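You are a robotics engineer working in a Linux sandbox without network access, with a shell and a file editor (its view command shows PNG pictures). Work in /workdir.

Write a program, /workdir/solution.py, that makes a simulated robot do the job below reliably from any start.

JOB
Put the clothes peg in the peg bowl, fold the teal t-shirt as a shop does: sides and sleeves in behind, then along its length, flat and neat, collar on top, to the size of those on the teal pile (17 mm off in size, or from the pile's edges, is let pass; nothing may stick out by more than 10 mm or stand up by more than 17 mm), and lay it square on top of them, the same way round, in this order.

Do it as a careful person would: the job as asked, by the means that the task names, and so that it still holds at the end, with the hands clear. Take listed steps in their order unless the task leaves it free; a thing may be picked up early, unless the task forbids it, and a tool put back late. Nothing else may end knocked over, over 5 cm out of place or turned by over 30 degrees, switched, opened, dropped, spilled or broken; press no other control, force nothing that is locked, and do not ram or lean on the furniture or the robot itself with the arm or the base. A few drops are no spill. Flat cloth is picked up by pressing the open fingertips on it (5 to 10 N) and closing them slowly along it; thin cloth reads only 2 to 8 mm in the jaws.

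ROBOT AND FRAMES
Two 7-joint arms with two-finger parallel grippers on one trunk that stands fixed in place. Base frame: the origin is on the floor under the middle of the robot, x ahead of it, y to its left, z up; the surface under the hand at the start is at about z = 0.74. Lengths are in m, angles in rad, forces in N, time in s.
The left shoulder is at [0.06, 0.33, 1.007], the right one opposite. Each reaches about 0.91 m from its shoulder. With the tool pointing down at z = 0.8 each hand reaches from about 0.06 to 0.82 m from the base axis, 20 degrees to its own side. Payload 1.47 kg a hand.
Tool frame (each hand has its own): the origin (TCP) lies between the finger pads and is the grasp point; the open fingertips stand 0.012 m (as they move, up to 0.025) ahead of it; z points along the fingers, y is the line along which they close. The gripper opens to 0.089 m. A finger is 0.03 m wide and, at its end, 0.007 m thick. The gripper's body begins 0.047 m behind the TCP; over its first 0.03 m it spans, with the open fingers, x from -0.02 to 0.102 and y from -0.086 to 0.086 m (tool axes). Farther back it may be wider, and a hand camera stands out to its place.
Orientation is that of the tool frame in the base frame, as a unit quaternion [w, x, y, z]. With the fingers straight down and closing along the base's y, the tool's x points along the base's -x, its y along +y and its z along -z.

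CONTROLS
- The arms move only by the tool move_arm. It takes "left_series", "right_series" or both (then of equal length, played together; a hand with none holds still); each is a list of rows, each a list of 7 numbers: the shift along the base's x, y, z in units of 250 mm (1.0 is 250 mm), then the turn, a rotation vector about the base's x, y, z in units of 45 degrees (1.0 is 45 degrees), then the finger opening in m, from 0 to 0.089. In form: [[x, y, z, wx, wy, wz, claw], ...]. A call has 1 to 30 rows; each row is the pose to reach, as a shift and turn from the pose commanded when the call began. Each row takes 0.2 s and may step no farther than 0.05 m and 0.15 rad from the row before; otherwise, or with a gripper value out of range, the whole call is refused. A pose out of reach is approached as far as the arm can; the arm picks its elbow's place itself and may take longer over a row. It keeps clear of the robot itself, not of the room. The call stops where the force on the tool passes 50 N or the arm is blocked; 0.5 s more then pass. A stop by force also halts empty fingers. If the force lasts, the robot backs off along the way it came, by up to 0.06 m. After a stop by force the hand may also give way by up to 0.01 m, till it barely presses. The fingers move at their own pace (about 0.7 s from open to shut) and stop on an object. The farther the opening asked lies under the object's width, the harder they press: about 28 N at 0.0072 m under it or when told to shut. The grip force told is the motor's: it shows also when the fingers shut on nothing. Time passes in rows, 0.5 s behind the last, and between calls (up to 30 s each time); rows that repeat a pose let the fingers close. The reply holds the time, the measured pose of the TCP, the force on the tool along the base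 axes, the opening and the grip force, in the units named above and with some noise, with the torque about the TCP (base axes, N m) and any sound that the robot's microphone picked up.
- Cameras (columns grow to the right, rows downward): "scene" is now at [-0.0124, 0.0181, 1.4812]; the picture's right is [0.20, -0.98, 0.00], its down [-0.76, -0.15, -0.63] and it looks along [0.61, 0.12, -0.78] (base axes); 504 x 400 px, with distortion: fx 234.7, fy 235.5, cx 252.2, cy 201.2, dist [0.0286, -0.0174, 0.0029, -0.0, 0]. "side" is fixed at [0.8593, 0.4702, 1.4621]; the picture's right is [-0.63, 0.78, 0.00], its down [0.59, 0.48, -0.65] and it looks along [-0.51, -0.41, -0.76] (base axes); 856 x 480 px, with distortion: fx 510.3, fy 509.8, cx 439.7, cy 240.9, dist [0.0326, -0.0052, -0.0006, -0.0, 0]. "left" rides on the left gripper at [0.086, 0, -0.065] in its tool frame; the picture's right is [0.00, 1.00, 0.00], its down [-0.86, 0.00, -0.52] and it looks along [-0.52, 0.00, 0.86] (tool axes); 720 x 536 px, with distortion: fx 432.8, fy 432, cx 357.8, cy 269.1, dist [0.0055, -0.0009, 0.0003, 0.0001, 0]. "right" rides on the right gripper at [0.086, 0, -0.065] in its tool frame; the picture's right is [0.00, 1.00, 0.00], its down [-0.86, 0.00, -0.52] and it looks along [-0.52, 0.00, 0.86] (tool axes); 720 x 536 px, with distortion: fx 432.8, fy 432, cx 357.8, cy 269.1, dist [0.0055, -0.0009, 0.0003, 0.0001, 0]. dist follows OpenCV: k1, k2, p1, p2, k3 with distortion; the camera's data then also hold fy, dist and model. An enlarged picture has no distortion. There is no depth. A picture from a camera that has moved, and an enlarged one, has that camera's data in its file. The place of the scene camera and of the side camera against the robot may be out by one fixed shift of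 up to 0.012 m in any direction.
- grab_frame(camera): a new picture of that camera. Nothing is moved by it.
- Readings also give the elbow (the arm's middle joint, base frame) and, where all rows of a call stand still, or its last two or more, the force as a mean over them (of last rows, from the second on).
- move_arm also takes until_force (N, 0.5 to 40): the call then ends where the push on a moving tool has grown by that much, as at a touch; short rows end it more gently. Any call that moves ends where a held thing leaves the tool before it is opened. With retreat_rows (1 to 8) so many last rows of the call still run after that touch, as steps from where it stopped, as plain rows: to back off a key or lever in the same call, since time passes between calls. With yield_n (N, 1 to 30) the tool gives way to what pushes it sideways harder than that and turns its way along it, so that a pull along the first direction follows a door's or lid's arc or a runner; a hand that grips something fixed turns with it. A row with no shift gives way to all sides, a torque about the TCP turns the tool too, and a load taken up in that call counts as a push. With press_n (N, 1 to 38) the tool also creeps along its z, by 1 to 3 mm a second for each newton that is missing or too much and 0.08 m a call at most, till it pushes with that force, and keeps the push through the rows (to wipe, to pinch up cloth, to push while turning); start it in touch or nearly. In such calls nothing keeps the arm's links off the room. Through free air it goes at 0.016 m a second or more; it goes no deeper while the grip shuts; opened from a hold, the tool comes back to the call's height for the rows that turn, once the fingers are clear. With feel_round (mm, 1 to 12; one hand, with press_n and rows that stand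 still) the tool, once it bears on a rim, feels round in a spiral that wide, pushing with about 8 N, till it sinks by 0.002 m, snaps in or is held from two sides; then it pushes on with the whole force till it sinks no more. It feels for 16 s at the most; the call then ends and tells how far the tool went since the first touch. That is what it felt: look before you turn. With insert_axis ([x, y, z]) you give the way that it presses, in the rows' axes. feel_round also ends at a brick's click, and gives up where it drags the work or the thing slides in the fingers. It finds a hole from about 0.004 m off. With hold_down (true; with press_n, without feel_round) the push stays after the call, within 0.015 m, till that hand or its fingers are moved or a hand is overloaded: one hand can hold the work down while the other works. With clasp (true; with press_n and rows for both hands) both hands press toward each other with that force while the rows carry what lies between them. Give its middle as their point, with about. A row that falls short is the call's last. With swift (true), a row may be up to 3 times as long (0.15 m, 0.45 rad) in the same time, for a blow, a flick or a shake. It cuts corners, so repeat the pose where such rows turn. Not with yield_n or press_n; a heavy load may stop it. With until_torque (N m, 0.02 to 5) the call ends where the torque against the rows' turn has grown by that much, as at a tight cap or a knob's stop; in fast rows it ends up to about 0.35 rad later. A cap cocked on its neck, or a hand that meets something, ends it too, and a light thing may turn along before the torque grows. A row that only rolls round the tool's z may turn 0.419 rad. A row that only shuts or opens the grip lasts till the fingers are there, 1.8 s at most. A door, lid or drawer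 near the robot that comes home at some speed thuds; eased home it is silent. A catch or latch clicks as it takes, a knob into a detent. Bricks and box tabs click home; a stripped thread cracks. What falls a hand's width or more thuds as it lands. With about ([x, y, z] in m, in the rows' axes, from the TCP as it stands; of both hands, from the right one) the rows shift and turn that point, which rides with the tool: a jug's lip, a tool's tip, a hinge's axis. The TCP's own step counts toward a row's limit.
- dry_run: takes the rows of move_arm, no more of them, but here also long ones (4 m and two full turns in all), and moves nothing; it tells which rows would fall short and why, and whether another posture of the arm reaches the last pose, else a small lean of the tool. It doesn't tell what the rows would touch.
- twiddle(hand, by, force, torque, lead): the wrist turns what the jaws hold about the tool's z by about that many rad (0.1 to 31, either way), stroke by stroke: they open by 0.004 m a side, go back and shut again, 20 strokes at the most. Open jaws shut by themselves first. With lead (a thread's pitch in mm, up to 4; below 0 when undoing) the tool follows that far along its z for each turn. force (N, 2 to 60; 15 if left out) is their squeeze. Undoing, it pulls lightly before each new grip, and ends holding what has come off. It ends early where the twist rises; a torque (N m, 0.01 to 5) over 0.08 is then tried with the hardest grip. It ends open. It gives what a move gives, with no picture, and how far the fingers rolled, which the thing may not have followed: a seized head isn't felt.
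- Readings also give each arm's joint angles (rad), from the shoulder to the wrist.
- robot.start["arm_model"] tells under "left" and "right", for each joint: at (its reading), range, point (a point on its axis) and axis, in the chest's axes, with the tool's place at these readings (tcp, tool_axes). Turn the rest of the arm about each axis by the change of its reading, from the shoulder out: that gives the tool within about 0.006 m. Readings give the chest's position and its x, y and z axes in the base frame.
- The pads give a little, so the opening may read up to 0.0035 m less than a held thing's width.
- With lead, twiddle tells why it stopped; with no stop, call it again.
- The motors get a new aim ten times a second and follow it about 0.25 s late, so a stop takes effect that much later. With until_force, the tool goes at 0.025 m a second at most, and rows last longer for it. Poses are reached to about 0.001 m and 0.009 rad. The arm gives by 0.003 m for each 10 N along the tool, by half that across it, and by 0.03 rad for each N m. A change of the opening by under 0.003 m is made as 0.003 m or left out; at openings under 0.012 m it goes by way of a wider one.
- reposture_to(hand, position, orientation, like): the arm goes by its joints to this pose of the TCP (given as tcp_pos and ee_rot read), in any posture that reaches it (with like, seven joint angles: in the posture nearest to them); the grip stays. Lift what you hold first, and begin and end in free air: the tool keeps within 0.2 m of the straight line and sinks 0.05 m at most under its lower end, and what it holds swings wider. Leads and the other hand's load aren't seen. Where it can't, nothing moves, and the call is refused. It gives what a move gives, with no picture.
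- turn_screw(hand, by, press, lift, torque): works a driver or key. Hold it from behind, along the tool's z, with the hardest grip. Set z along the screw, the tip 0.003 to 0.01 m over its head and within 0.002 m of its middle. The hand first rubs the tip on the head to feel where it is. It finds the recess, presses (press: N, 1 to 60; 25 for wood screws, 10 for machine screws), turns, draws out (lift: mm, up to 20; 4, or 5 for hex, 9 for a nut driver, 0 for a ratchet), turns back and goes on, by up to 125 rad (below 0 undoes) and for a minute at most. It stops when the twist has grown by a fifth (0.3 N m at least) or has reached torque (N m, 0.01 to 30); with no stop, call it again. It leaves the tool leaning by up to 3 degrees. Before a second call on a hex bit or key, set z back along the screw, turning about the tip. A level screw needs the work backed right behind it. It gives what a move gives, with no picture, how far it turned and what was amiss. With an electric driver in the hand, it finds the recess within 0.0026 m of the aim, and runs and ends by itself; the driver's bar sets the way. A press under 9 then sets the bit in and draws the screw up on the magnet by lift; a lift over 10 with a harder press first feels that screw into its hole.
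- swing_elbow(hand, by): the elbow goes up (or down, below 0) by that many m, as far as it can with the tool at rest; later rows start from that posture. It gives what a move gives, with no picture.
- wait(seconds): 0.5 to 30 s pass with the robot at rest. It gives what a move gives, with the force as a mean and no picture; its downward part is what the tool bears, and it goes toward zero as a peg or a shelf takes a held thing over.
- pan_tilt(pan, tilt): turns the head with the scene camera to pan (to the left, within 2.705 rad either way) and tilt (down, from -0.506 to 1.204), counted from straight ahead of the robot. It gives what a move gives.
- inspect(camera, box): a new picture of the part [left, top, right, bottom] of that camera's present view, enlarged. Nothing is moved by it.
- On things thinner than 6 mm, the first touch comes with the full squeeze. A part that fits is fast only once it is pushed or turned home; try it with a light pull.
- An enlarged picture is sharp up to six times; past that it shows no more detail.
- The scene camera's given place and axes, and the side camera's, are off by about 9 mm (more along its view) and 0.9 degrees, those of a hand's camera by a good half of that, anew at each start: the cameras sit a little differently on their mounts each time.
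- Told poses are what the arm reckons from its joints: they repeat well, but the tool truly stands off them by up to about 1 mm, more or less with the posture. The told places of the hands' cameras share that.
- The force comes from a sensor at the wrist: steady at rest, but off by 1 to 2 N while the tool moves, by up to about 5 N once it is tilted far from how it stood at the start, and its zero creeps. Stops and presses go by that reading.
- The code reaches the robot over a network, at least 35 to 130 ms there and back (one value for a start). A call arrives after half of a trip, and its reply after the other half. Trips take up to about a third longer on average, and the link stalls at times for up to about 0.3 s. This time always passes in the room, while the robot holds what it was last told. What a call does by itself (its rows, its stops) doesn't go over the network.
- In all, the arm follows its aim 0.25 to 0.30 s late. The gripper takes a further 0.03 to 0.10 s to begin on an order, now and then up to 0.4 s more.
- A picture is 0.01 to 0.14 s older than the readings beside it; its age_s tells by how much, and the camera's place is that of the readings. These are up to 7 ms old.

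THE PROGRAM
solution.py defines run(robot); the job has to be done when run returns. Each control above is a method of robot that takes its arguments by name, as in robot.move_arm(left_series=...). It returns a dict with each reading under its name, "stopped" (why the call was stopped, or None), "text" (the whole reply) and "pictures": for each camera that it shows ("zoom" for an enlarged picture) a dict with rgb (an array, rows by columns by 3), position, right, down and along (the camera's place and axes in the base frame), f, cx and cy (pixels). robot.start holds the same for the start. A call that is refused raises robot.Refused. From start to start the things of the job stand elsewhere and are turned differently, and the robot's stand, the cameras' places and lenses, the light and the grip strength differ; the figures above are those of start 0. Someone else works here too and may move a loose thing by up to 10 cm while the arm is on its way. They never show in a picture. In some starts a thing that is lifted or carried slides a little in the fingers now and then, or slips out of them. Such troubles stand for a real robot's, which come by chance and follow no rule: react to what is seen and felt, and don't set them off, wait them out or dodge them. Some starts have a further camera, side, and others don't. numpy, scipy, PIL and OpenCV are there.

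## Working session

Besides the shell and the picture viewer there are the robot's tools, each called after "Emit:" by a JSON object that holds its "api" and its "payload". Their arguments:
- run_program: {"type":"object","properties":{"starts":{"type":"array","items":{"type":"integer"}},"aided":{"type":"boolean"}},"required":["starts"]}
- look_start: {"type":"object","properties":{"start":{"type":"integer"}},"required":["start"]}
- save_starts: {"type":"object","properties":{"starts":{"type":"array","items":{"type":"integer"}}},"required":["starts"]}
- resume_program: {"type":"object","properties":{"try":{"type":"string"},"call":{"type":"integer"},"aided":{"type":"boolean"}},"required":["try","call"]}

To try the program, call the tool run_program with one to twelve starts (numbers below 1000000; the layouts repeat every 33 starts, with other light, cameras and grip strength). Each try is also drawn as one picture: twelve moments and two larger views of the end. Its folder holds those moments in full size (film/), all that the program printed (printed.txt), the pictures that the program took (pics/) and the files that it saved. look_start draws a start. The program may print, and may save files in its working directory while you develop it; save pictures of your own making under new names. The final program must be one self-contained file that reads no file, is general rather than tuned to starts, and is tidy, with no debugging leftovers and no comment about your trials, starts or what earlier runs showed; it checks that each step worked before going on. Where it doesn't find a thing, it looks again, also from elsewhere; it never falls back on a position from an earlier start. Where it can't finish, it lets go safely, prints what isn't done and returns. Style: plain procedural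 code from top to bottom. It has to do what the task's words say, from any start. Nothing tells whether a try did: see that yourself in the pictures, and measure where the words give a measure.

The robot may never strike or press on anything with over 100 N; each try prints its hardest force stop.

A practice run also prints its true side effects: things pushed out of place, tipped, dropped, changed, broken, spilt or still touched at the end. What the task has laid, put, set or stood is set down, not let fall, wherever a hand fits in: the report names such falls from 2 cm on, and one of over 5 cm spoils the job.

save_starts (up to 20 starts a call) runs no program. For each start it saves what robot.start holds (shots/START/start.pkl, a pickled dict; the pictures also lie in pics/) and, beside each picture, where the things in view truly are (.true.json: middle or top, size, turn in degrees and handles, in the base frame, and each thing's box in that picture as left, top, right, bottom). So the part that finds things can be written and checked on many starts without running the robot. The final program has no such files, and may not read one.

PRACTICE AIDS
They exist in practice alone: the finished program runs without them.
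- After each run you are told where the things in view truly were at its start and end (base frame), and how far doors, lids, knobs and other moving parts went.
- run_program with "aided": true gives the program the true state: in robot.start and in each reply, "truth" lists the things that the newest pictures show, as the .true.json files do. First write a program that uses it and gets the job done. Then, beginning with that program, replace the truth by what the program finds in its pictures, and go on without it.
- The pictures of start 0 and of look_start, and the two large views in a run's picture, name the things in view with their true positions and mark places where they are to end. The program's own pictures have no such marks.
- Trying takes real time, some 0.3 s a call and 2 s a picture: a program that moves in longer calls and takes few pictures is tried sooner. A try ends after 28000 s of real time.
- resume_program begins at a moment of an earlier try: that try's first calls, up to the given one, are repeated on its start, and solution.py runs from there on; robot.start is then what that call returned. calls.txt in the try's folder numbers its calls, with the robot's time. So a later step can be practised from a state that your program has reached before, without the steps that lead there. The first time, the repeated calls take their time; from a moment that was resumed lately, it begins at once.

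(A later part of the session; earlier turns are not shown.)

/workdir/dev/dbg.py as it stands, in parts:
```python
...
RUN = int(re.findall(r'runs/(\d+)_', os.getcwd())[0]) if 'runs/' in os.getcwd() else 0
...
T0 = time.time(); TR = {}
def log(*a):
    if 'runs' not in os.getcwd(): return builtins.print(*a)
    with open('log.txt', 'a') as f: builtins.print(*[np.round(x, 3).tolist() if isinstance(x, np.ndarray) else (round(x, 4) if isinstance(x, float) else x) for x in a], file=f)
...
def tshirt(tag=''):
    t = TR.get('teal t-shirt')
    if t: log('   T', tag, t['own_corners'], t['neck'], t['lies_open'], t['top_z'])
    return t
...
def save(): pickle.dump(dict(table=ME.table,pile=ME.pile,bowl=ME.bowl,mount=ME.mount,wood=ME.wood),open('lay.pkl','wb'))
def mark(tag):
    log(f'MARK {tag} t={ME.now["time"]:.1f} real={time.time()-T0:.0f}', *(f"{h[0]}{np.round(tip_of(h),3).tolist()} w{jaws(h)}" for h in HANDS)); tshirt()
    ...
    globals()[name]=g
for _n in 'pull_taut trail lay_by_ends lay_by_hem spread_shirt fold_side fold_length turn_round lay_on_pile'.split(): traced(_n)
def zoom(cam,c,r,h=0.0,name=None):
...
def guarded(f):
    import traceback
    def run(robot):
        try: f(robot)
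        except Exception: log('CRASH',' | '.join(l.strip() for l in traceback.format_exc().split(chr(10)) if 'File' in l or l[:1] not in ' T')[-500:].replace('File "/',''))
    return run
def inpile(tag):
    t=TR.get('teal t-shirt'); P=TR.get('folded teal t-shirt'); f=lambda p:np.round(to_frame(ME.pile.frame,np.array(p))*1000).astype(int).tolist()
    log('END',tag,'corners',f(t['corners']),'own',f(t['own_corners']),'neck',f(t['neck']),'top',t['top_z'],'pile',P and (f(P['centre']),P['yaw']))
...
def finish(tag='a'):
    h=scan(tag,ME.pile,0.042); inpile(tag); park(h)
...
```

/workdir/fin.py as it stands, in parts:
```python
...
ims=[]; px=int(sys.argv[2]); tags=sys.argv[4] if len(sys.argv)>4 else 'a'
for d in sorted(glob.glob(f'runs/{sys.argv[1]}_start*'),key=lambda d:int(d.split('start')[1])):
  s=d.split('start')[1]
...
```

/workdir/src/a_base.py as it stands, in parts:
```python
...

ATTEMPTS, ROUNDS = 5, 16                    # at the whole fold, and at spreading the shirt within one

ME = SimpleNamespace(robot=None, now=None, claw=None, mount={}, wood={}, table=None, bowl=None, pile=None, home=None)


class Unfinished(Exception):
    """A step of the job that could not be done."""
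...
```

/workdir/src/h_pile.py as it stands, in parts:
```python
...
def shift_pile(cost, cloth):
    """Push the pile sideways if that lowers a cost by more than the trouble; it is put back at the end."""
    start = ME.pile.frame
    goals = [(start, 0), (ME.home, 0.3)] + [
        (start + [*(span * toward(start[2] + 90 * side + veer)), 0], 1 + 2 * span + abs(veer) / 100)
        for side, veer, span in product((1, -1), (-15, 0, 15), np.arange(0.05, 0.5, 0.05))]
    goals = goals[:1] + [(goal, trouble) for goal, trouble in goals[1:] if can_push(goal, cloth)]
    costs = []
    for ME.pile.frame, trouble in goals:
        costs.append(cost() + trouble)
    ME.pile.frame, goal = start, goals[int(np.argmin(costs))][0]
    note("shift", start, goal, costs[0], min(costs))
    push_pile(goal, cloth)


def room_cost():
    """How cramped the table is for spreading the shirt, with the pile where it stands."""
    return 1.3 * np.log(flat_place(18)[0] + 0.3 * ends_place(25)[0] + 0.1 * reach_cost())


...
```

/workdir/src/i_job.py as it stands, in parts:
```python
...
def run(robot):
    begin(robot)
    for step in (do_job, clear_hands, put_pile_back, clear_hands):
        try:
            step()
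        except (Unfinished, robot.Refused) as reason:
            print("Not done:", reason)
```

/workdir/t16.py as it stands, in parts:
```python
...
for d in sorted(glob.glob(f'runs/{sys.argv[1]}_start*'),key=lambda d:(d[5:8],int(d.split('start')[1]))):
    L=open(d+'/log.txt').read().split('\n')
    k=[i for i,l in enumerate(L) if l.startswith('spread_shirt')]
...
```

View /workdir/v/a.png

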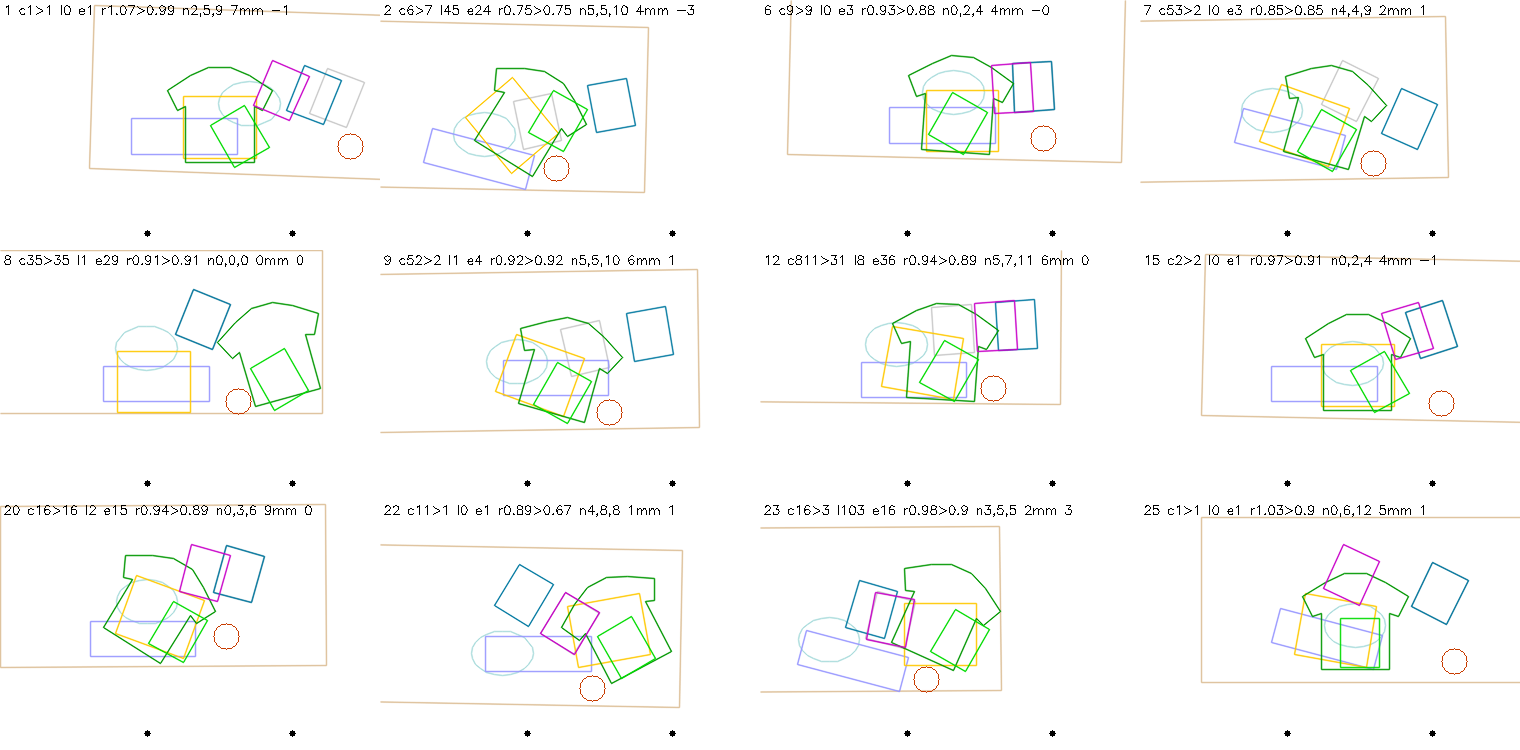

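```bash
cd /workdir; sed -i 's/ + 0.1 \* reach_cost())/ + reach_cost())/; s/product((1, -1), (-15, 0, 15), np.arange(0.05, 0.5, 0.05))/product((1, -1), (-22, 0, 22), np.arange(0.05, 0.5, 0.05))/' src/h_pile.py; python3 - <<'E'
s=open('/workdir/src/a_base.py').read(); s=s.replace("pile\n\n\nATTEMPTS","pile\nATTEMPTS"); open('/workdir/src/a_base.py','w').write(s)
s=open('/workdir/dev/dbg.py').read(); s=s.replace("spread_shirt fold_side fold_length turn_round lay_on_pile","spread_shirt fold_side fold_length turn_round lay_on_pile take_off_pile neat tidy_on_pile print_on_pile"); open('/workdir/dev/dbg.py','w').write(s)
E
cat > dev/y6.py <<'E'
ATTEMPTS,ROUNDS=3,11
def tpile(tag):
    P=TR.get('folded teal t-shirt'); Q=TR.get('folded teal t-shirt low'); log('PILE',tag,ME.pile.frame,P and (P['centre'],P['yaw']),Q and (Q['centre'],Q['yaw']))
_pp=push_pile
def push_pile(g,c):
    old=ME.pile.frame; _pp(g,c)
    if ME.pile.frame is not old: tpile('pushed')
_sp=spread_shirt
def spread_shirt():
    r=_sp(); tshirt(); return r
_st=stack_shirt
def stack_shirt():
    save(); mark('peg'); tpile('start'); _st()
_ov=overhangs
def overhangs():
    r=_ov(); inpile('ov'); return r
_tidy=tidy_on_pile; NT=[0]
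def tidy_on_pile():
    ok=_tidy(); finish('abc'[NT[0]]); NT[0]+=1; log('RESULT',NT[0],ok,'real',round(time.time()-T0))
    return ok and NT[0]>1 or time.time()-T0>3300
_fs=fold_and_stack
def fold_and_stack(last):
    if time.time()-T0>4200: raise Unfinished('time')
    return _fs(last or time.time()-T0>2700)
print=log
run=guarded(run)
E
dev/b.sh dev/y6.py; python3 t14.py 5 1 25 8 >/dev/null
```

```text
(no output)
```

Emit:
{"api": "run_program", "payload": {"starts": [133,140,157,141,154,144,147,103,161,132,150,163], "aided": true}}

```text
start 133: the program ran to its end; ended at 1514 s after 815 calls; force stops 0; side effects: none; picture: runs/059_start133/film.png
truly, at the start (base frame, m): clothes peg middle [0.424, -0.166, 0.746], turned -18.0 degrees; peg bowl middle [0.454, -0.592, 0.763], turned -89.0 degrees; teal t-shirt middle [0.648, -0.133, 0.766], its own corners (two of the hem, then the upper outer ends) [[0.666, -0.138, 0.741], [0.626, -0.084, 0.741], [0.6, -0.051, 0.745], [0.722, -0.198, 0.741]], the middle of its top edge [0.634, -0.019, 0.741], 24% lying open; folded teal t-shirt middle [0.704, -0.539, 0.771], turned -103.0 degrees
truly, at the end (base frame, m): clothes peg middle [0.454, -0.593, 0.752], turned -33.0 degrees; peg bowl middle [0.454, -0.592, 0.763], turned -89.0 degrees; teal t-shirt middle [0.448, 0.268, 0.745], its own corners (two of the hem, then the upper outer ends) [[0.517, 0.31, 0.753], [0.365, 0.518, 0.749], [0.633, 0.386, 0.741], [0.347, 0.019, 0.724]], the middle of its top edge [0.559, 0.141, 0.745], 67% lying open

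start 140: the program ran to its end; ended at 942 s after 499 calls; force stops 0; side effects: none; picture: runs/059_start140/film.png
truly, at the start (base frame, m): clothes peg middle [0.472, 0.344, 0.746], turned 70.0 degrees; peg bowl middle [0.43, -0.084, 0.763], turned -25.0 degrees; teal t-shirt middle [0.674, 0.332, 0.766], its own corners (two of the hem, then the upper outer ends) [[0.692, 0.327, 0.741], [0.655, 0.382, 0.741], [0.631, 0.417, 0.745], [0.744, 0.263, 0.741]], the middle of its top edge [0.667, 0.447, 0.741], 24% lying open; folded teal t-shirt middle [0.775, 0.072, 0.771], turned -116.0 degrees; folded teal t-shirt middle [0.784, 0.076, 0.75], turned -119.0 degrees
truly, at the end (base frame, m): clothes peg middle [0.429, -0.083, 0.752], turned -48.0 degrees; peg bowl middle [0.43, -0.084, 0.763], turned -25.0 degrees; teal t-shirt middle [0.764, 0.07, 0.794], its own corners (two of the hem, then the upper outer ends) [[0.876, 0.067, 0.796], [0.835, -0.007, 0.783], [0.773, 0.061, 0.797], [0.804, 0.052, 0.788]], the middle of its top edge [0.866, 0.011, 0.783], 26% lying open

start 157: the program ran to its end; ended at 955 s after 530 calls; force stops 0; side effects: none; picture: runs/059_start157/film.png
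truly, at the start (base frame, m): clothes peg middle [0.476, -0.195, 0.746], turned -96.0 degrees; peg bowl middle [0.387, -0.428, 0.763], turned 103.0 degrees; teal t-shirt middle [0.549, 0.022, 0.766], its own corners (two of the hem, then the upper outer ends) [[0.564, 0.011, 0.741], [0.546, 0.075, 0.741], [0.534, 0.115, 0.745], [0.594, -0.066, 0.741]], the middle of its top edge [0.578, 0.133, 0.741], 24% lying open; folded teal t-shirt middle [0.694, -0.362, 0.771], turned -117.0 degrees; folded teal t-shirt middle [0.703, -0.358, 0.75], turned -119.0 degrees
truly, at the end (base frame, m): clothes peg middle [0.37, -0.482, 0.752], turned 154.0 degrees; peg bowl middle [0.376, -0.485, 0.763], turned 125.0 degrees; teal t-shirt middle [0.668, -0.358, 0.795], its own corners (two of the hem, then the upper outer ends) [[0.76, -0.397, 0.784], [0.743, -0.426, 0.783], [0.671, -0.418, 0.79], [0.691, -0.369, 0.797]], the middle of its top edge [0.778, -0.405, 0.783], 26% lying open

start 141: the program ran to its end; ended at 1077 s after 588 calls; force stops 0; side effects: none; picture: runs/059_start141/film.png
truly, at the start (base frame, m): clothes peg middle [0.412, 0.228, 0.746], turned 85.0 degrees; peg bowl middle [0.382, -0.043, 0.763], turned 11.0 degrees; teal t-shirt middle [0.612, 0.377, 0.766], its own corners (two of the hem, then the upper outer ends) [[0.631, 0.373, 0.741], [0.589, 0.425, 0.741], [0.562, 0.458, 0.745], [0.688, 0.314, 0.741]], the middle of its top edge [0.596, 0.491, 0.741], 24% lying open; folded teal t-shirt middle [0.671, 0.067, 0.771], turned -77.0 degrees; folded teal t-shirt middle [0.681, 0.08, 0.75], turned -79.0 degrees
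truly, at the end (base frame, m): clothes peg middle [0.387, -0.047, 0.752], turned 131.0 degrees; peg bowl middle [0.382, -0.043, 0.763], turned 11.0 degrees; teal t-shirt middle [0.655, 0.069, 0.794], its own corners (two of the hem, then the upper outer ends) [[0.773, 0.147, 0.787], [0.768, 0.065, 0.784], [0.657, 0.084, 0.798], [0.66, 0.03, 0.79]], the middle of its top edge [0.762, 0.098, 0.789], 26% lying open

start 154: the program ran to its end; ended at 1479 s after 774 calls; force stops 0; side effects: none; picture: runs/059_start154/film.png
truly, at the start (base frame, m): clothes peg middle [0.334, 0.274, 0.746], turned -164.0 degrees; peg bowl middle [0.263, 0.034, 0.763], turned 146.0 degrees; teal t-shirt middle [0.424, 0.444, 0.766], its own corners (two of the hem, then the upper outer ends) [[0.438, 0.432, 0.741], [0.425, 0.498, 0.741], [0.416, 0.539, 0.745], [0.462, 0.354, 0.741]], the middle of its top edge [0.461, 0.553, 0.741], 24% lying open; folded teal t-shirt middle [0.559, 0.137, 0.771], turned -122.0 degrees; folded teal t-shirt middle [0.568, 0.139, 0.75], turned -124.0 degrees
truly, at the end (base frame, m): clothes peg middle [0.261, 0.04, 0.752], turned 125.0 degrees; peg bowl middle [0.263, 0.034, 0.763], turned 146.0 degrees; teal t-shirt middle [0.457, -0.054, 0.748], its own corners (two of the hem, then the upper outer ends) [[0.638, 0.045, 0.752], [0.652, -0.206, 0.747], [0.363, -0.284, 0.76], [0.386, 0.185, 0.747]], the middle of its top edge [0.451, -0.063, 0.746], 62% lying open; tool pack middle [0.36, -0.725, 0.752], turned -2.0 degrees; slip pot middle [0.395, -0.805, 0.76], turned -90.0 degrees; wrapped clay block middle [0.295, -0.86, 0.759], turned -86.0 degrees; slip pot middle [0.39, -0.89, 0.76], turned -90.0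 degrees

start 144: the program ran to its end; ended at 1545 s after 737 calls; force stops 0; side effects: none; picture: runs/059_start144/film.png
truly, at the start (base frame, m): clothes peg middle [0.554, 0.239, 0.746], turned 94.0 degrees; peg bowl middle [0.49, -0.061, 0.763], turned -7.0 degrees; teal t-shirt middle [0.691, 0.379, 0.766], its own corners (two of the hem, then the upper outer ends) [[0.707, 0.369, 0.741], [0.687, 0.432, 0.741], [0.673, 0.472, 0.745], [0.739, 0.293, 0.741]], the middle of its top edge [0.716, 0.491, 0.741], 24% lying open; folded teal t-shirt middle [0.757, 0.123, 0.771], turned -86.0 degrees; folded teal t-shirt middle [0.769, 0.129, 0.75], turned -89.0 degrees
truly, at the end (base frame, m): clothes peg middle [0.491, -0.064, 0.752], turned 137.0 degrees; peg bowl middle [0.49, -0.061, 0.763], turned -7.0 degrees; teal t-shirt middle [0.679, 0.338, 0.746], its own corners (two of the hem, then the upper outer ends) [[0.412, 0.303, 0.752], [0.564, 0.575, 0.748], [0.9, 0.464, 0.745], [0.65, 0.178, 0.747]], the middle of its top edge [0.852, 0.234, 0.755], 84% lying open

start 147: the program ran to its end; ended at 945 s after 505 calls; force stops 0; side effects: none; picture: runs/059_start147/film.png
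truly, at the start (base frame, m): clothes peg middle [0.453, -0.193, 0.746], turned 74.0 degrees; peg bowl middle [0.423, -0.37, 0.763], turned 65.0 degrees; teal t-shirt middle [0.605, 0.035, 0.766], its own corners (two of the hem, then the upper outer ends) [[0.619, 0.022, 0.741], [0.608, 0.088, 0.741], [0.601, 0.129, 0.745], [0.639, -0.058, 0.741]], the middle of its top edge [0.647, 0.142, 0.741], 24% lying open
truly, at the end (base frame, m): clothes peg middle [0.421, -0.369, 0.752], turned -6.0 degrees; peg bowl middle [0.423, -0.37, 0.763], turned 65.0 degrees; teal t-shirt middle [0.589, 0.02, 0.746], its own corners (two of the hem, then the upper outer ends) [[0.429, -0.134, 0.757], [0.415, 0.178, 0.75], [0.692, 0.227, 0.749], [0.697, -0.184, 0.741]], the middle of its top edge [0.785, 0.016, 0.742], 86% lying open

start 103: the program ran to its end; ended at 1096 s after 597 calls; force stops 0; side effects: none; picture: runs/059_start103/film.png
truly, at the start (base frame, m): clothes peg middle [0.471, 0.173, 0.746], turned -159.0 degrees; peg bowl middle [0.399, -0.183, 0.763], turned -86.0 degrees; teal t-shirt middle [0.593, 0.287, 0.766], its own corners (two of the hem, then the upper outer ends) [[0.611, 0.281, 0.741], [0.574, 0.337, 0.741], [0.551, 0.372, 0.745], [0.662, 0.217, 0.741]], the middle of its top edge [0.587, 0.402, 0.741], 24% lying open; folded teal t-shirt middle [0.628, -0.036, 0.771], turned -83.0 degrees; folded teal t-shirt middle [0.64, -0.027, 0.75], turned -86.0 degrees
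truly, at the end (base frame, m): clothes peg middle [0.391, -0.175, 0.752], turned 123.0 degrees; peg bowl middle [0.396, -0.18, 0.763], turned -86.0 degrees; teal t-shirt middle [0.41, 0.291, 0.744], its own corners (two of the hem, then the upper outer ends) [[0.302, 0.024, 0.741], [0.454, 0.247, 0.742], [0.307, 0.55, 0.749], [0.612, 0.177, 0.745]], the middle of its top edge [0.53, 0.419, 0.742], 72% lying open

start 161: the program ran to its end; ended at 1106 s after 598 calls; force stops 0; side effects: none; picture: runs/059_start161/film.png
truly, at the start (base frame, m): clothes peg middle [0.382, -0.087, 0.746], turned -93.0 degrees; peg bowl middle [0.341, -0.202, 0.763], turned -89.0 degrees; teal t-shirt middle [0.484, 0.192, 0.766], its own corners (two of the hem, then the upper outer ends) [[0.501, 0.183, 0.741], [0.477, 0.245, 0.741], [0.461, 0.284, 0.745], [0.538, 0.109, 0.741]], the middle of its top edge [0.503, 0.306, 0.741], 24% lying open; folded teal t-shirt middle [0.62, -0.206, 0.771], turned -56.0 degrees; folded teal t-shirt middle [0.624, -0.201, 0.75], turned -59.0 degrees
truly, at the end (base frame, m): clothes peg middle [0.341, -0.204, 0.752], turned -62.0 degrees; peg bowl middle [0.341, -0.202, 0.763], turned -89.0 degrees; teal t-shirt middle [0.461, 0.187, 0.752], its own corners (two of the hem, then the upper outer ends) [[0.493, 0.239, 0.764], [0.44, 0.397, 0.742], [0.616, 0.353, 0.757], [0.401, -0.024, 0.75]], the middle of its top edge [0.497, 0.182, 0.774], 45% lying open

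start 132: the program ran to its end; ended at 1735 s after 862 calls; force stops 0; side effects: none; picture: runs/059_start132/film.png
truly, at the start (base frame, m): clothes peg middle [0.443, 0.144, 0.746], turned 89.0 degrees; peg bowl middle [0.478, -0.068, 0.763], turned 86.0 degrees; teal t-shirt middle [0.709, 0.25, 0.766], its own corners (two of the hem, then the upper outer ends) [[0.725, 0.241, 0.741], [0.7, 0.303, 0.741], [0.684, 0.342, 0.745], [0.763, 0.168, 0.741]], the middle of its top edge [0.726, 0.364, 0.741], 24% lying open; folded teal t-shirt middle [0.713, -0.103, 0.771], turned -70.0 degrees; folded teal t-shirt middle [0.721, -0.094, 0.75], turned -72.0 degrees
truly, at the end (base frame, m): clothes peg middle [0.474, -0.064, 0.752], turned 136.0 degrees; peg bowl middle [0.478, -0.068, 0.763], turned 86.0 degrees; teal t-shirt middle [0.689, -0.112, 0.794], its own corners (two of the hem, then the upper outer ends) [[0.768, -0.034, 0.783], [0.816, -0.131, 0.786], [0.725, -0.143, 0.795], [0.71, -0.11, 0.809]], the middle of its top edge [0.794, -0.055, 0.783], 27% lying open

start 150: the program ran to its end; ended at 1177 s after 616 calls; force stops 1, the hardest at 50 N; side effects: none; picture: runs/059_start150/film.png
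truly, at the start (base frame, m): clothes peg middle [0.418, 0.306, 0.746], turned 53.0 degrees; peg bowl middle [0.379, 0.014, 0.763], turned -78.0 degrees; teal t-shirt middle [0.523, 0.397, 0.766], its own corners (two of the hem, then the upper outer ends) [[0.542, 0.393, 0.741], [0.501, 0.445, 0.741], [0.475, 0.478, 0.745], [0.598, 0.332, 0.741]], the middle of its top edge [0.508, 0.511, 0.741], 24% lying open; folded teal t-shirt middle [0.681, 0.01, 0.771], turned -74.0 degrees; folded teal t-shirt middle [0.691, 0.022, 0.75], turned -77.0 degrees
truly, at the end (base frame, m): clothes peg middle [0.382, 0.009, 0.752], turned -45.0 degrees; peg bowl middle [0.379, 0.014, 0.763], turned -78.0 degrees; teal t-shirt middle [0.429, 0.281, 0.754], its own corners (two of the hem, then the upper outer ends) [[0.486, 0.008, 0.751], [0.498, 0.219, 0.748], [0.43, 0.442, 0.741], [0.389, 0.349, 0.777]], the middle of its top edge [0.306, 0.42, 0.76], 40% lying open

start 163: the program ran to its end; ended at 1571 s after 859 calls; force stops 0; side effects: none; picture: runs/059_start163/film.png
truly, at the start (base frame, m): clothes peg middle [0.382, -0.022, 0.746], turned -44.0 degrees; peg bowl middle [0.4, -0.208, 0.763], turned -85.0 degrees; teal t-shirt middle [0.587, 0.171, 0.766], its own corners (two of the hem, then the upper outer ends) [[0.604, 0.162, 0.741], [0.575, 0.223, 0.741], [0.557, 0.261, 0.745], [0.645, 0.091, 0.741]], the middle of its top edge [0.597, 0.285, 0.741], 24% lying open; folded teal t-shirt middle [0.728, -0.067, 0.771], turned -119.0 degrees; folded teal t-shirt middle [0.737, -0.063, 0.75], turned -122.0 degrees
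truly, at the end (base frame, m): clothes peg middle [0.399, -0.209, 0.752], turned 20.0 degrees; peg bowl middle [0.4, -0.208, 0.763], turned -85.0 degrees; teal t-shirt middle [0.718, -0.063, 0.794], its own corners (two of the hem, then the upper outer ends) [[0.821, -0.074, 0.786], [0.778, -0.131, 0.785], [0.754, -0.076, 0.794], [0.729, -0.061, 0.79]], the middle of its top edge [0.825, -0.123, 0.783], 26% lying open
```

```bash
cd /workdir; cat > sm.py <<'E'
"""sm.py run [starts]: one compact line per start"""
import sys,glob,re
for d in sorted(glob.glob(f'runs/{sys.argv[1]}_start*'),key=lambda d:int(d.split('start')[1])):
    s=d.split('start')[1]
    if len(sys.argv)>2 and s not in sys.argv[2].split(','): continue
    o=[]; last=''
    for l in open(d+'/log.txt'):
        m=re.search(r'\] spread (\w+) (\d+) (\w+) (.*)',l)
        if m:
            t={'None':'-','string':'s','ends':'e','hem':'H'}.get(m[1],m[1])
            if m[4]!='None': u,w=eval(m[4])[:2]; t+=f"({'UP ' if m[3]=='True' else ''}{u*1000:.0f},{w*1000:.0f})"
            o.append(t)
        elif l.startswith('SLIPPED'): o.append('!'+l.split()[2].replace('lay_by_','')[:8])
        elif '] box' in l: v=re.findall(r'[-\d.]+',l.split('box')[1]); last=f'{float(v[3])*1000:.0f}x{float(v[4])*1000:.0f}/{float(v[5])*100:.0f}'
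        elif l.startswith('neat'): o.append(' ['+last+(']' if 'True' in l else ' NO]'))
        elif l.startswith('spread_shirt'): o.append(' FLAT@'+re.search(r'real=(\d+)',l)[1])
        elif l.startswith('RESULT'): o.append(' ='+l.split()[2]+'@'+l.split()[4]+' ')
        elif l.startswith('print_on_pile') and 'False' in l: o.append(' noprint')
        elif l.startswith('PILE pushed'): o.append('P')
        elif l.startswith(('CRASH','Not done')): o.append(' '+l.strip()[-60:])
        elif '!!' in l: o.append('?')
    print(s,''.join(o))
E
python3 sm.py 059; python3 fin.py 059 230 7 abc
```

```text
103 -seH(0,28) FLAT@669 [421x183/90] [220x184/87] =True@2083 -seeeseeH(190,53)Hs Not done: the shirt could not be spread flat
132 -seeH(5,52)H(0,32) FLAT@1359 [422x174/92] [207x176/86] =True@3102 -seH(59,57)H(39,55)H(18,62)seeH(5,42)H(0,28) FLAT@5448 =True@6473 
133 P-PseH(1,36) FLAT@993 [438x162/94] [219x171/89]P =True@2617 -seeeHseeH(UP 0,60)s Not done: the shirt could not be spread flatP
140 P-se?!endsseeH(0,60)H(0,27) FLAT@2022 [429x160/91] [210x164/93] =True@3471 P
141 P-seeH(136,63)H(169,56)H(162,53)seeH(0,23) FLAT@2781 [433x175/90] [227x188/84] =True@4132 P
144 -PseeH(1,35) FLAT@968 [440x166/89] [223x187/84]P =True@2573 -seeHseeHse Not done: the shirt could not be spread flatP
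147 -seeH(19,16) FLAT@977 [433x210/76 NO]-se?eHseeH(UP 18,84)se Not done: the shirt could not be spread flat
150 -seH(0,19) FLAT@710 [439x173/91] [222x180/87] =True@2245 -se?eeseeHse?!ends Not done: the shirt could not be spread flat
154 P-seH(4,49)H(0,45) FLAT@1044 [436x180/88] [221x185/83]P =True@2813 P-seeeseeese Not done: the shirt could not be spread flatP
157 P-se?!endsseH(0,38)H(0,41) FLAT@1749 [426x175/89] [212x183/84]P =True@3434 P
161 -seH(0,32) FLAT@545 [413x178/90] [196x179/89] =True@2089 -see?!endsseH(193,42)HseH(UP 9,72) Not done: the shirt could not be spread flat
163 -seeH(4,62)?H(0,44) FLAT@1122 [437x165/92] [215x169/87] =False@2606 -seeeH(UP 0,52)seeH(4,47)H(0,35) FLAT@4921 =False@5734 
```

View /workdir/v/a.png

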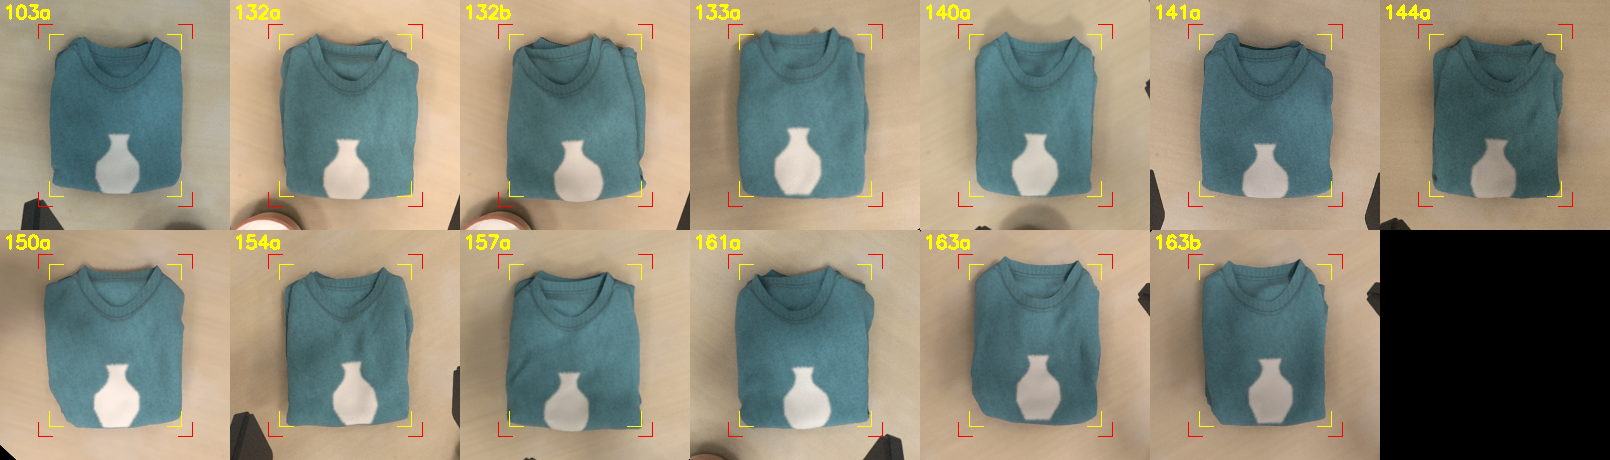

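```bash
cd /workdir
cat > seq.py <<'E'
"""seq.py run px starts [from end count]: rows of the last spreading pictures"""
import cv2,glob,sys,numpy as np
rows=[]; px=int(sys.argv[2]); n=int(sys.argv[4]) if len(sys.argv)>4 else 11
for s in sys.argv[3].split(','):
    s,_,a=s.partition(':'); fs=sorted(glob.glob(f'/workdir/runs/{sys.argv[1]}_start{s}/see*.jpg')); fs=fs[int(a)-1:int(a)-1+n] if a else fs[-n:]
    ims=[cv2.resize(cv2.imread(f),(px,px),interpolation=cv2.INTER_AREA) for f in fs]; ims+=[ims[0]*0]*(n-len(ims))
    cv2.putText(ims[0],s,(3,18),0,0.6,(0,255,255),2); rows+=ims
c=int(sys.argv[5]) if len(sys.argv)>5 else n; rows+=[rows[0]*0]*(-len(rows)%c)
cv2.imwrite('/workdir/v/a.png',np.vstack([np.hstack(rows[i:i+c]) for i in range(0,len(rows),c)]))
E
python3 seq.py 059 300 103,133 12 6
```

```text
(no output)
```

View /workdir/v/a.png

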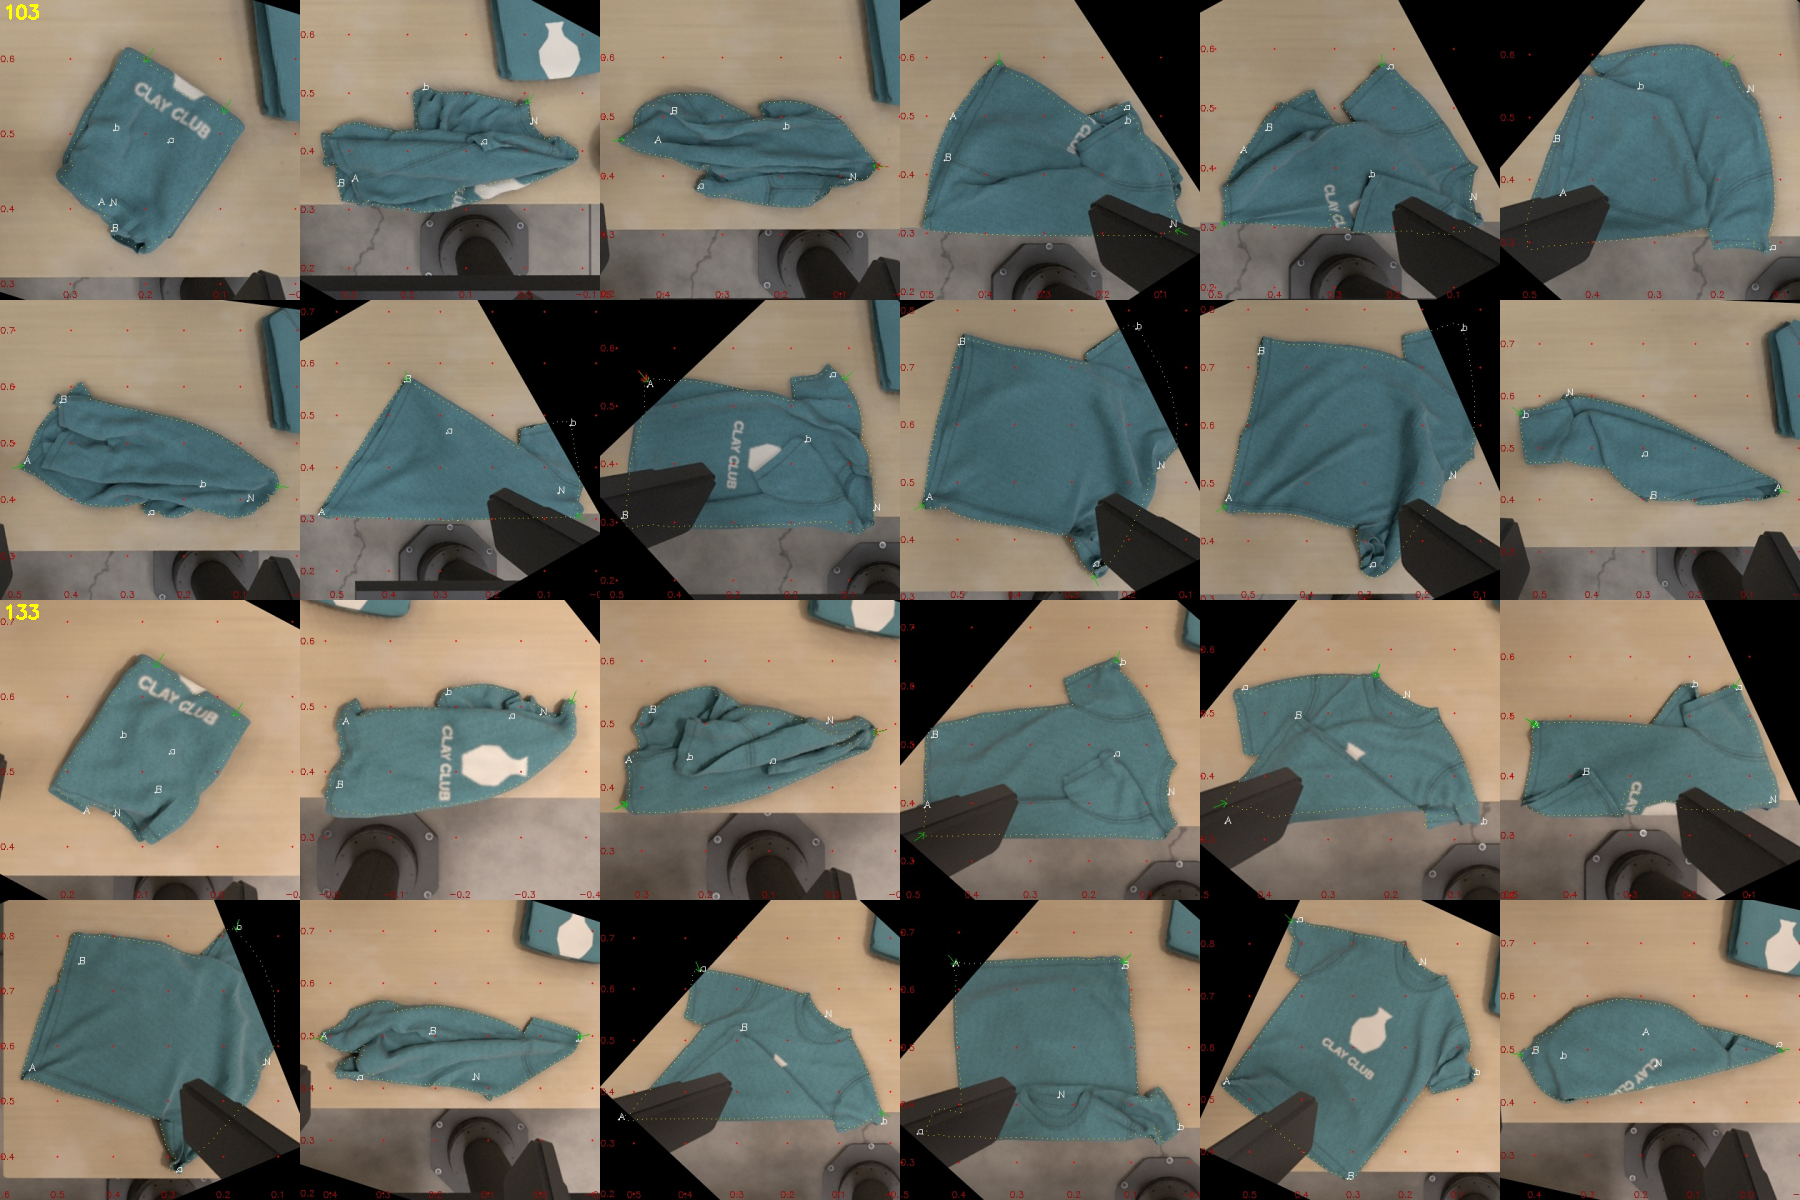

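```bash
cd /workdir; wc -l src/*.py; ls dev; ls runs | tail -5
```

```text
  308 src/a_base.py
  154 src/b_see.py
   44 src/c_calib.py
  287 src/d_cloth.py
  200 src/e_peg.py
  177 src/f_unfold.py
  156 src/g_fold.py
  165 src/h_pile.py
  102 src/i_job.py
 1593 total
b.sh
dbg.py
e1.py
e2.py
e3.py
e4.py
e5.py
e6.py
lay.py
lib0.py
mk.sh
x1.py
x2.py
x3.py
x4.py
x5.py
x6.py
x7.py
x8.py
y1.py
y2.py
y3.py
y4.py
y5.py
y6.py
z1.py
059_start150
059_start154
059_start157
059_start161
059_start163
```

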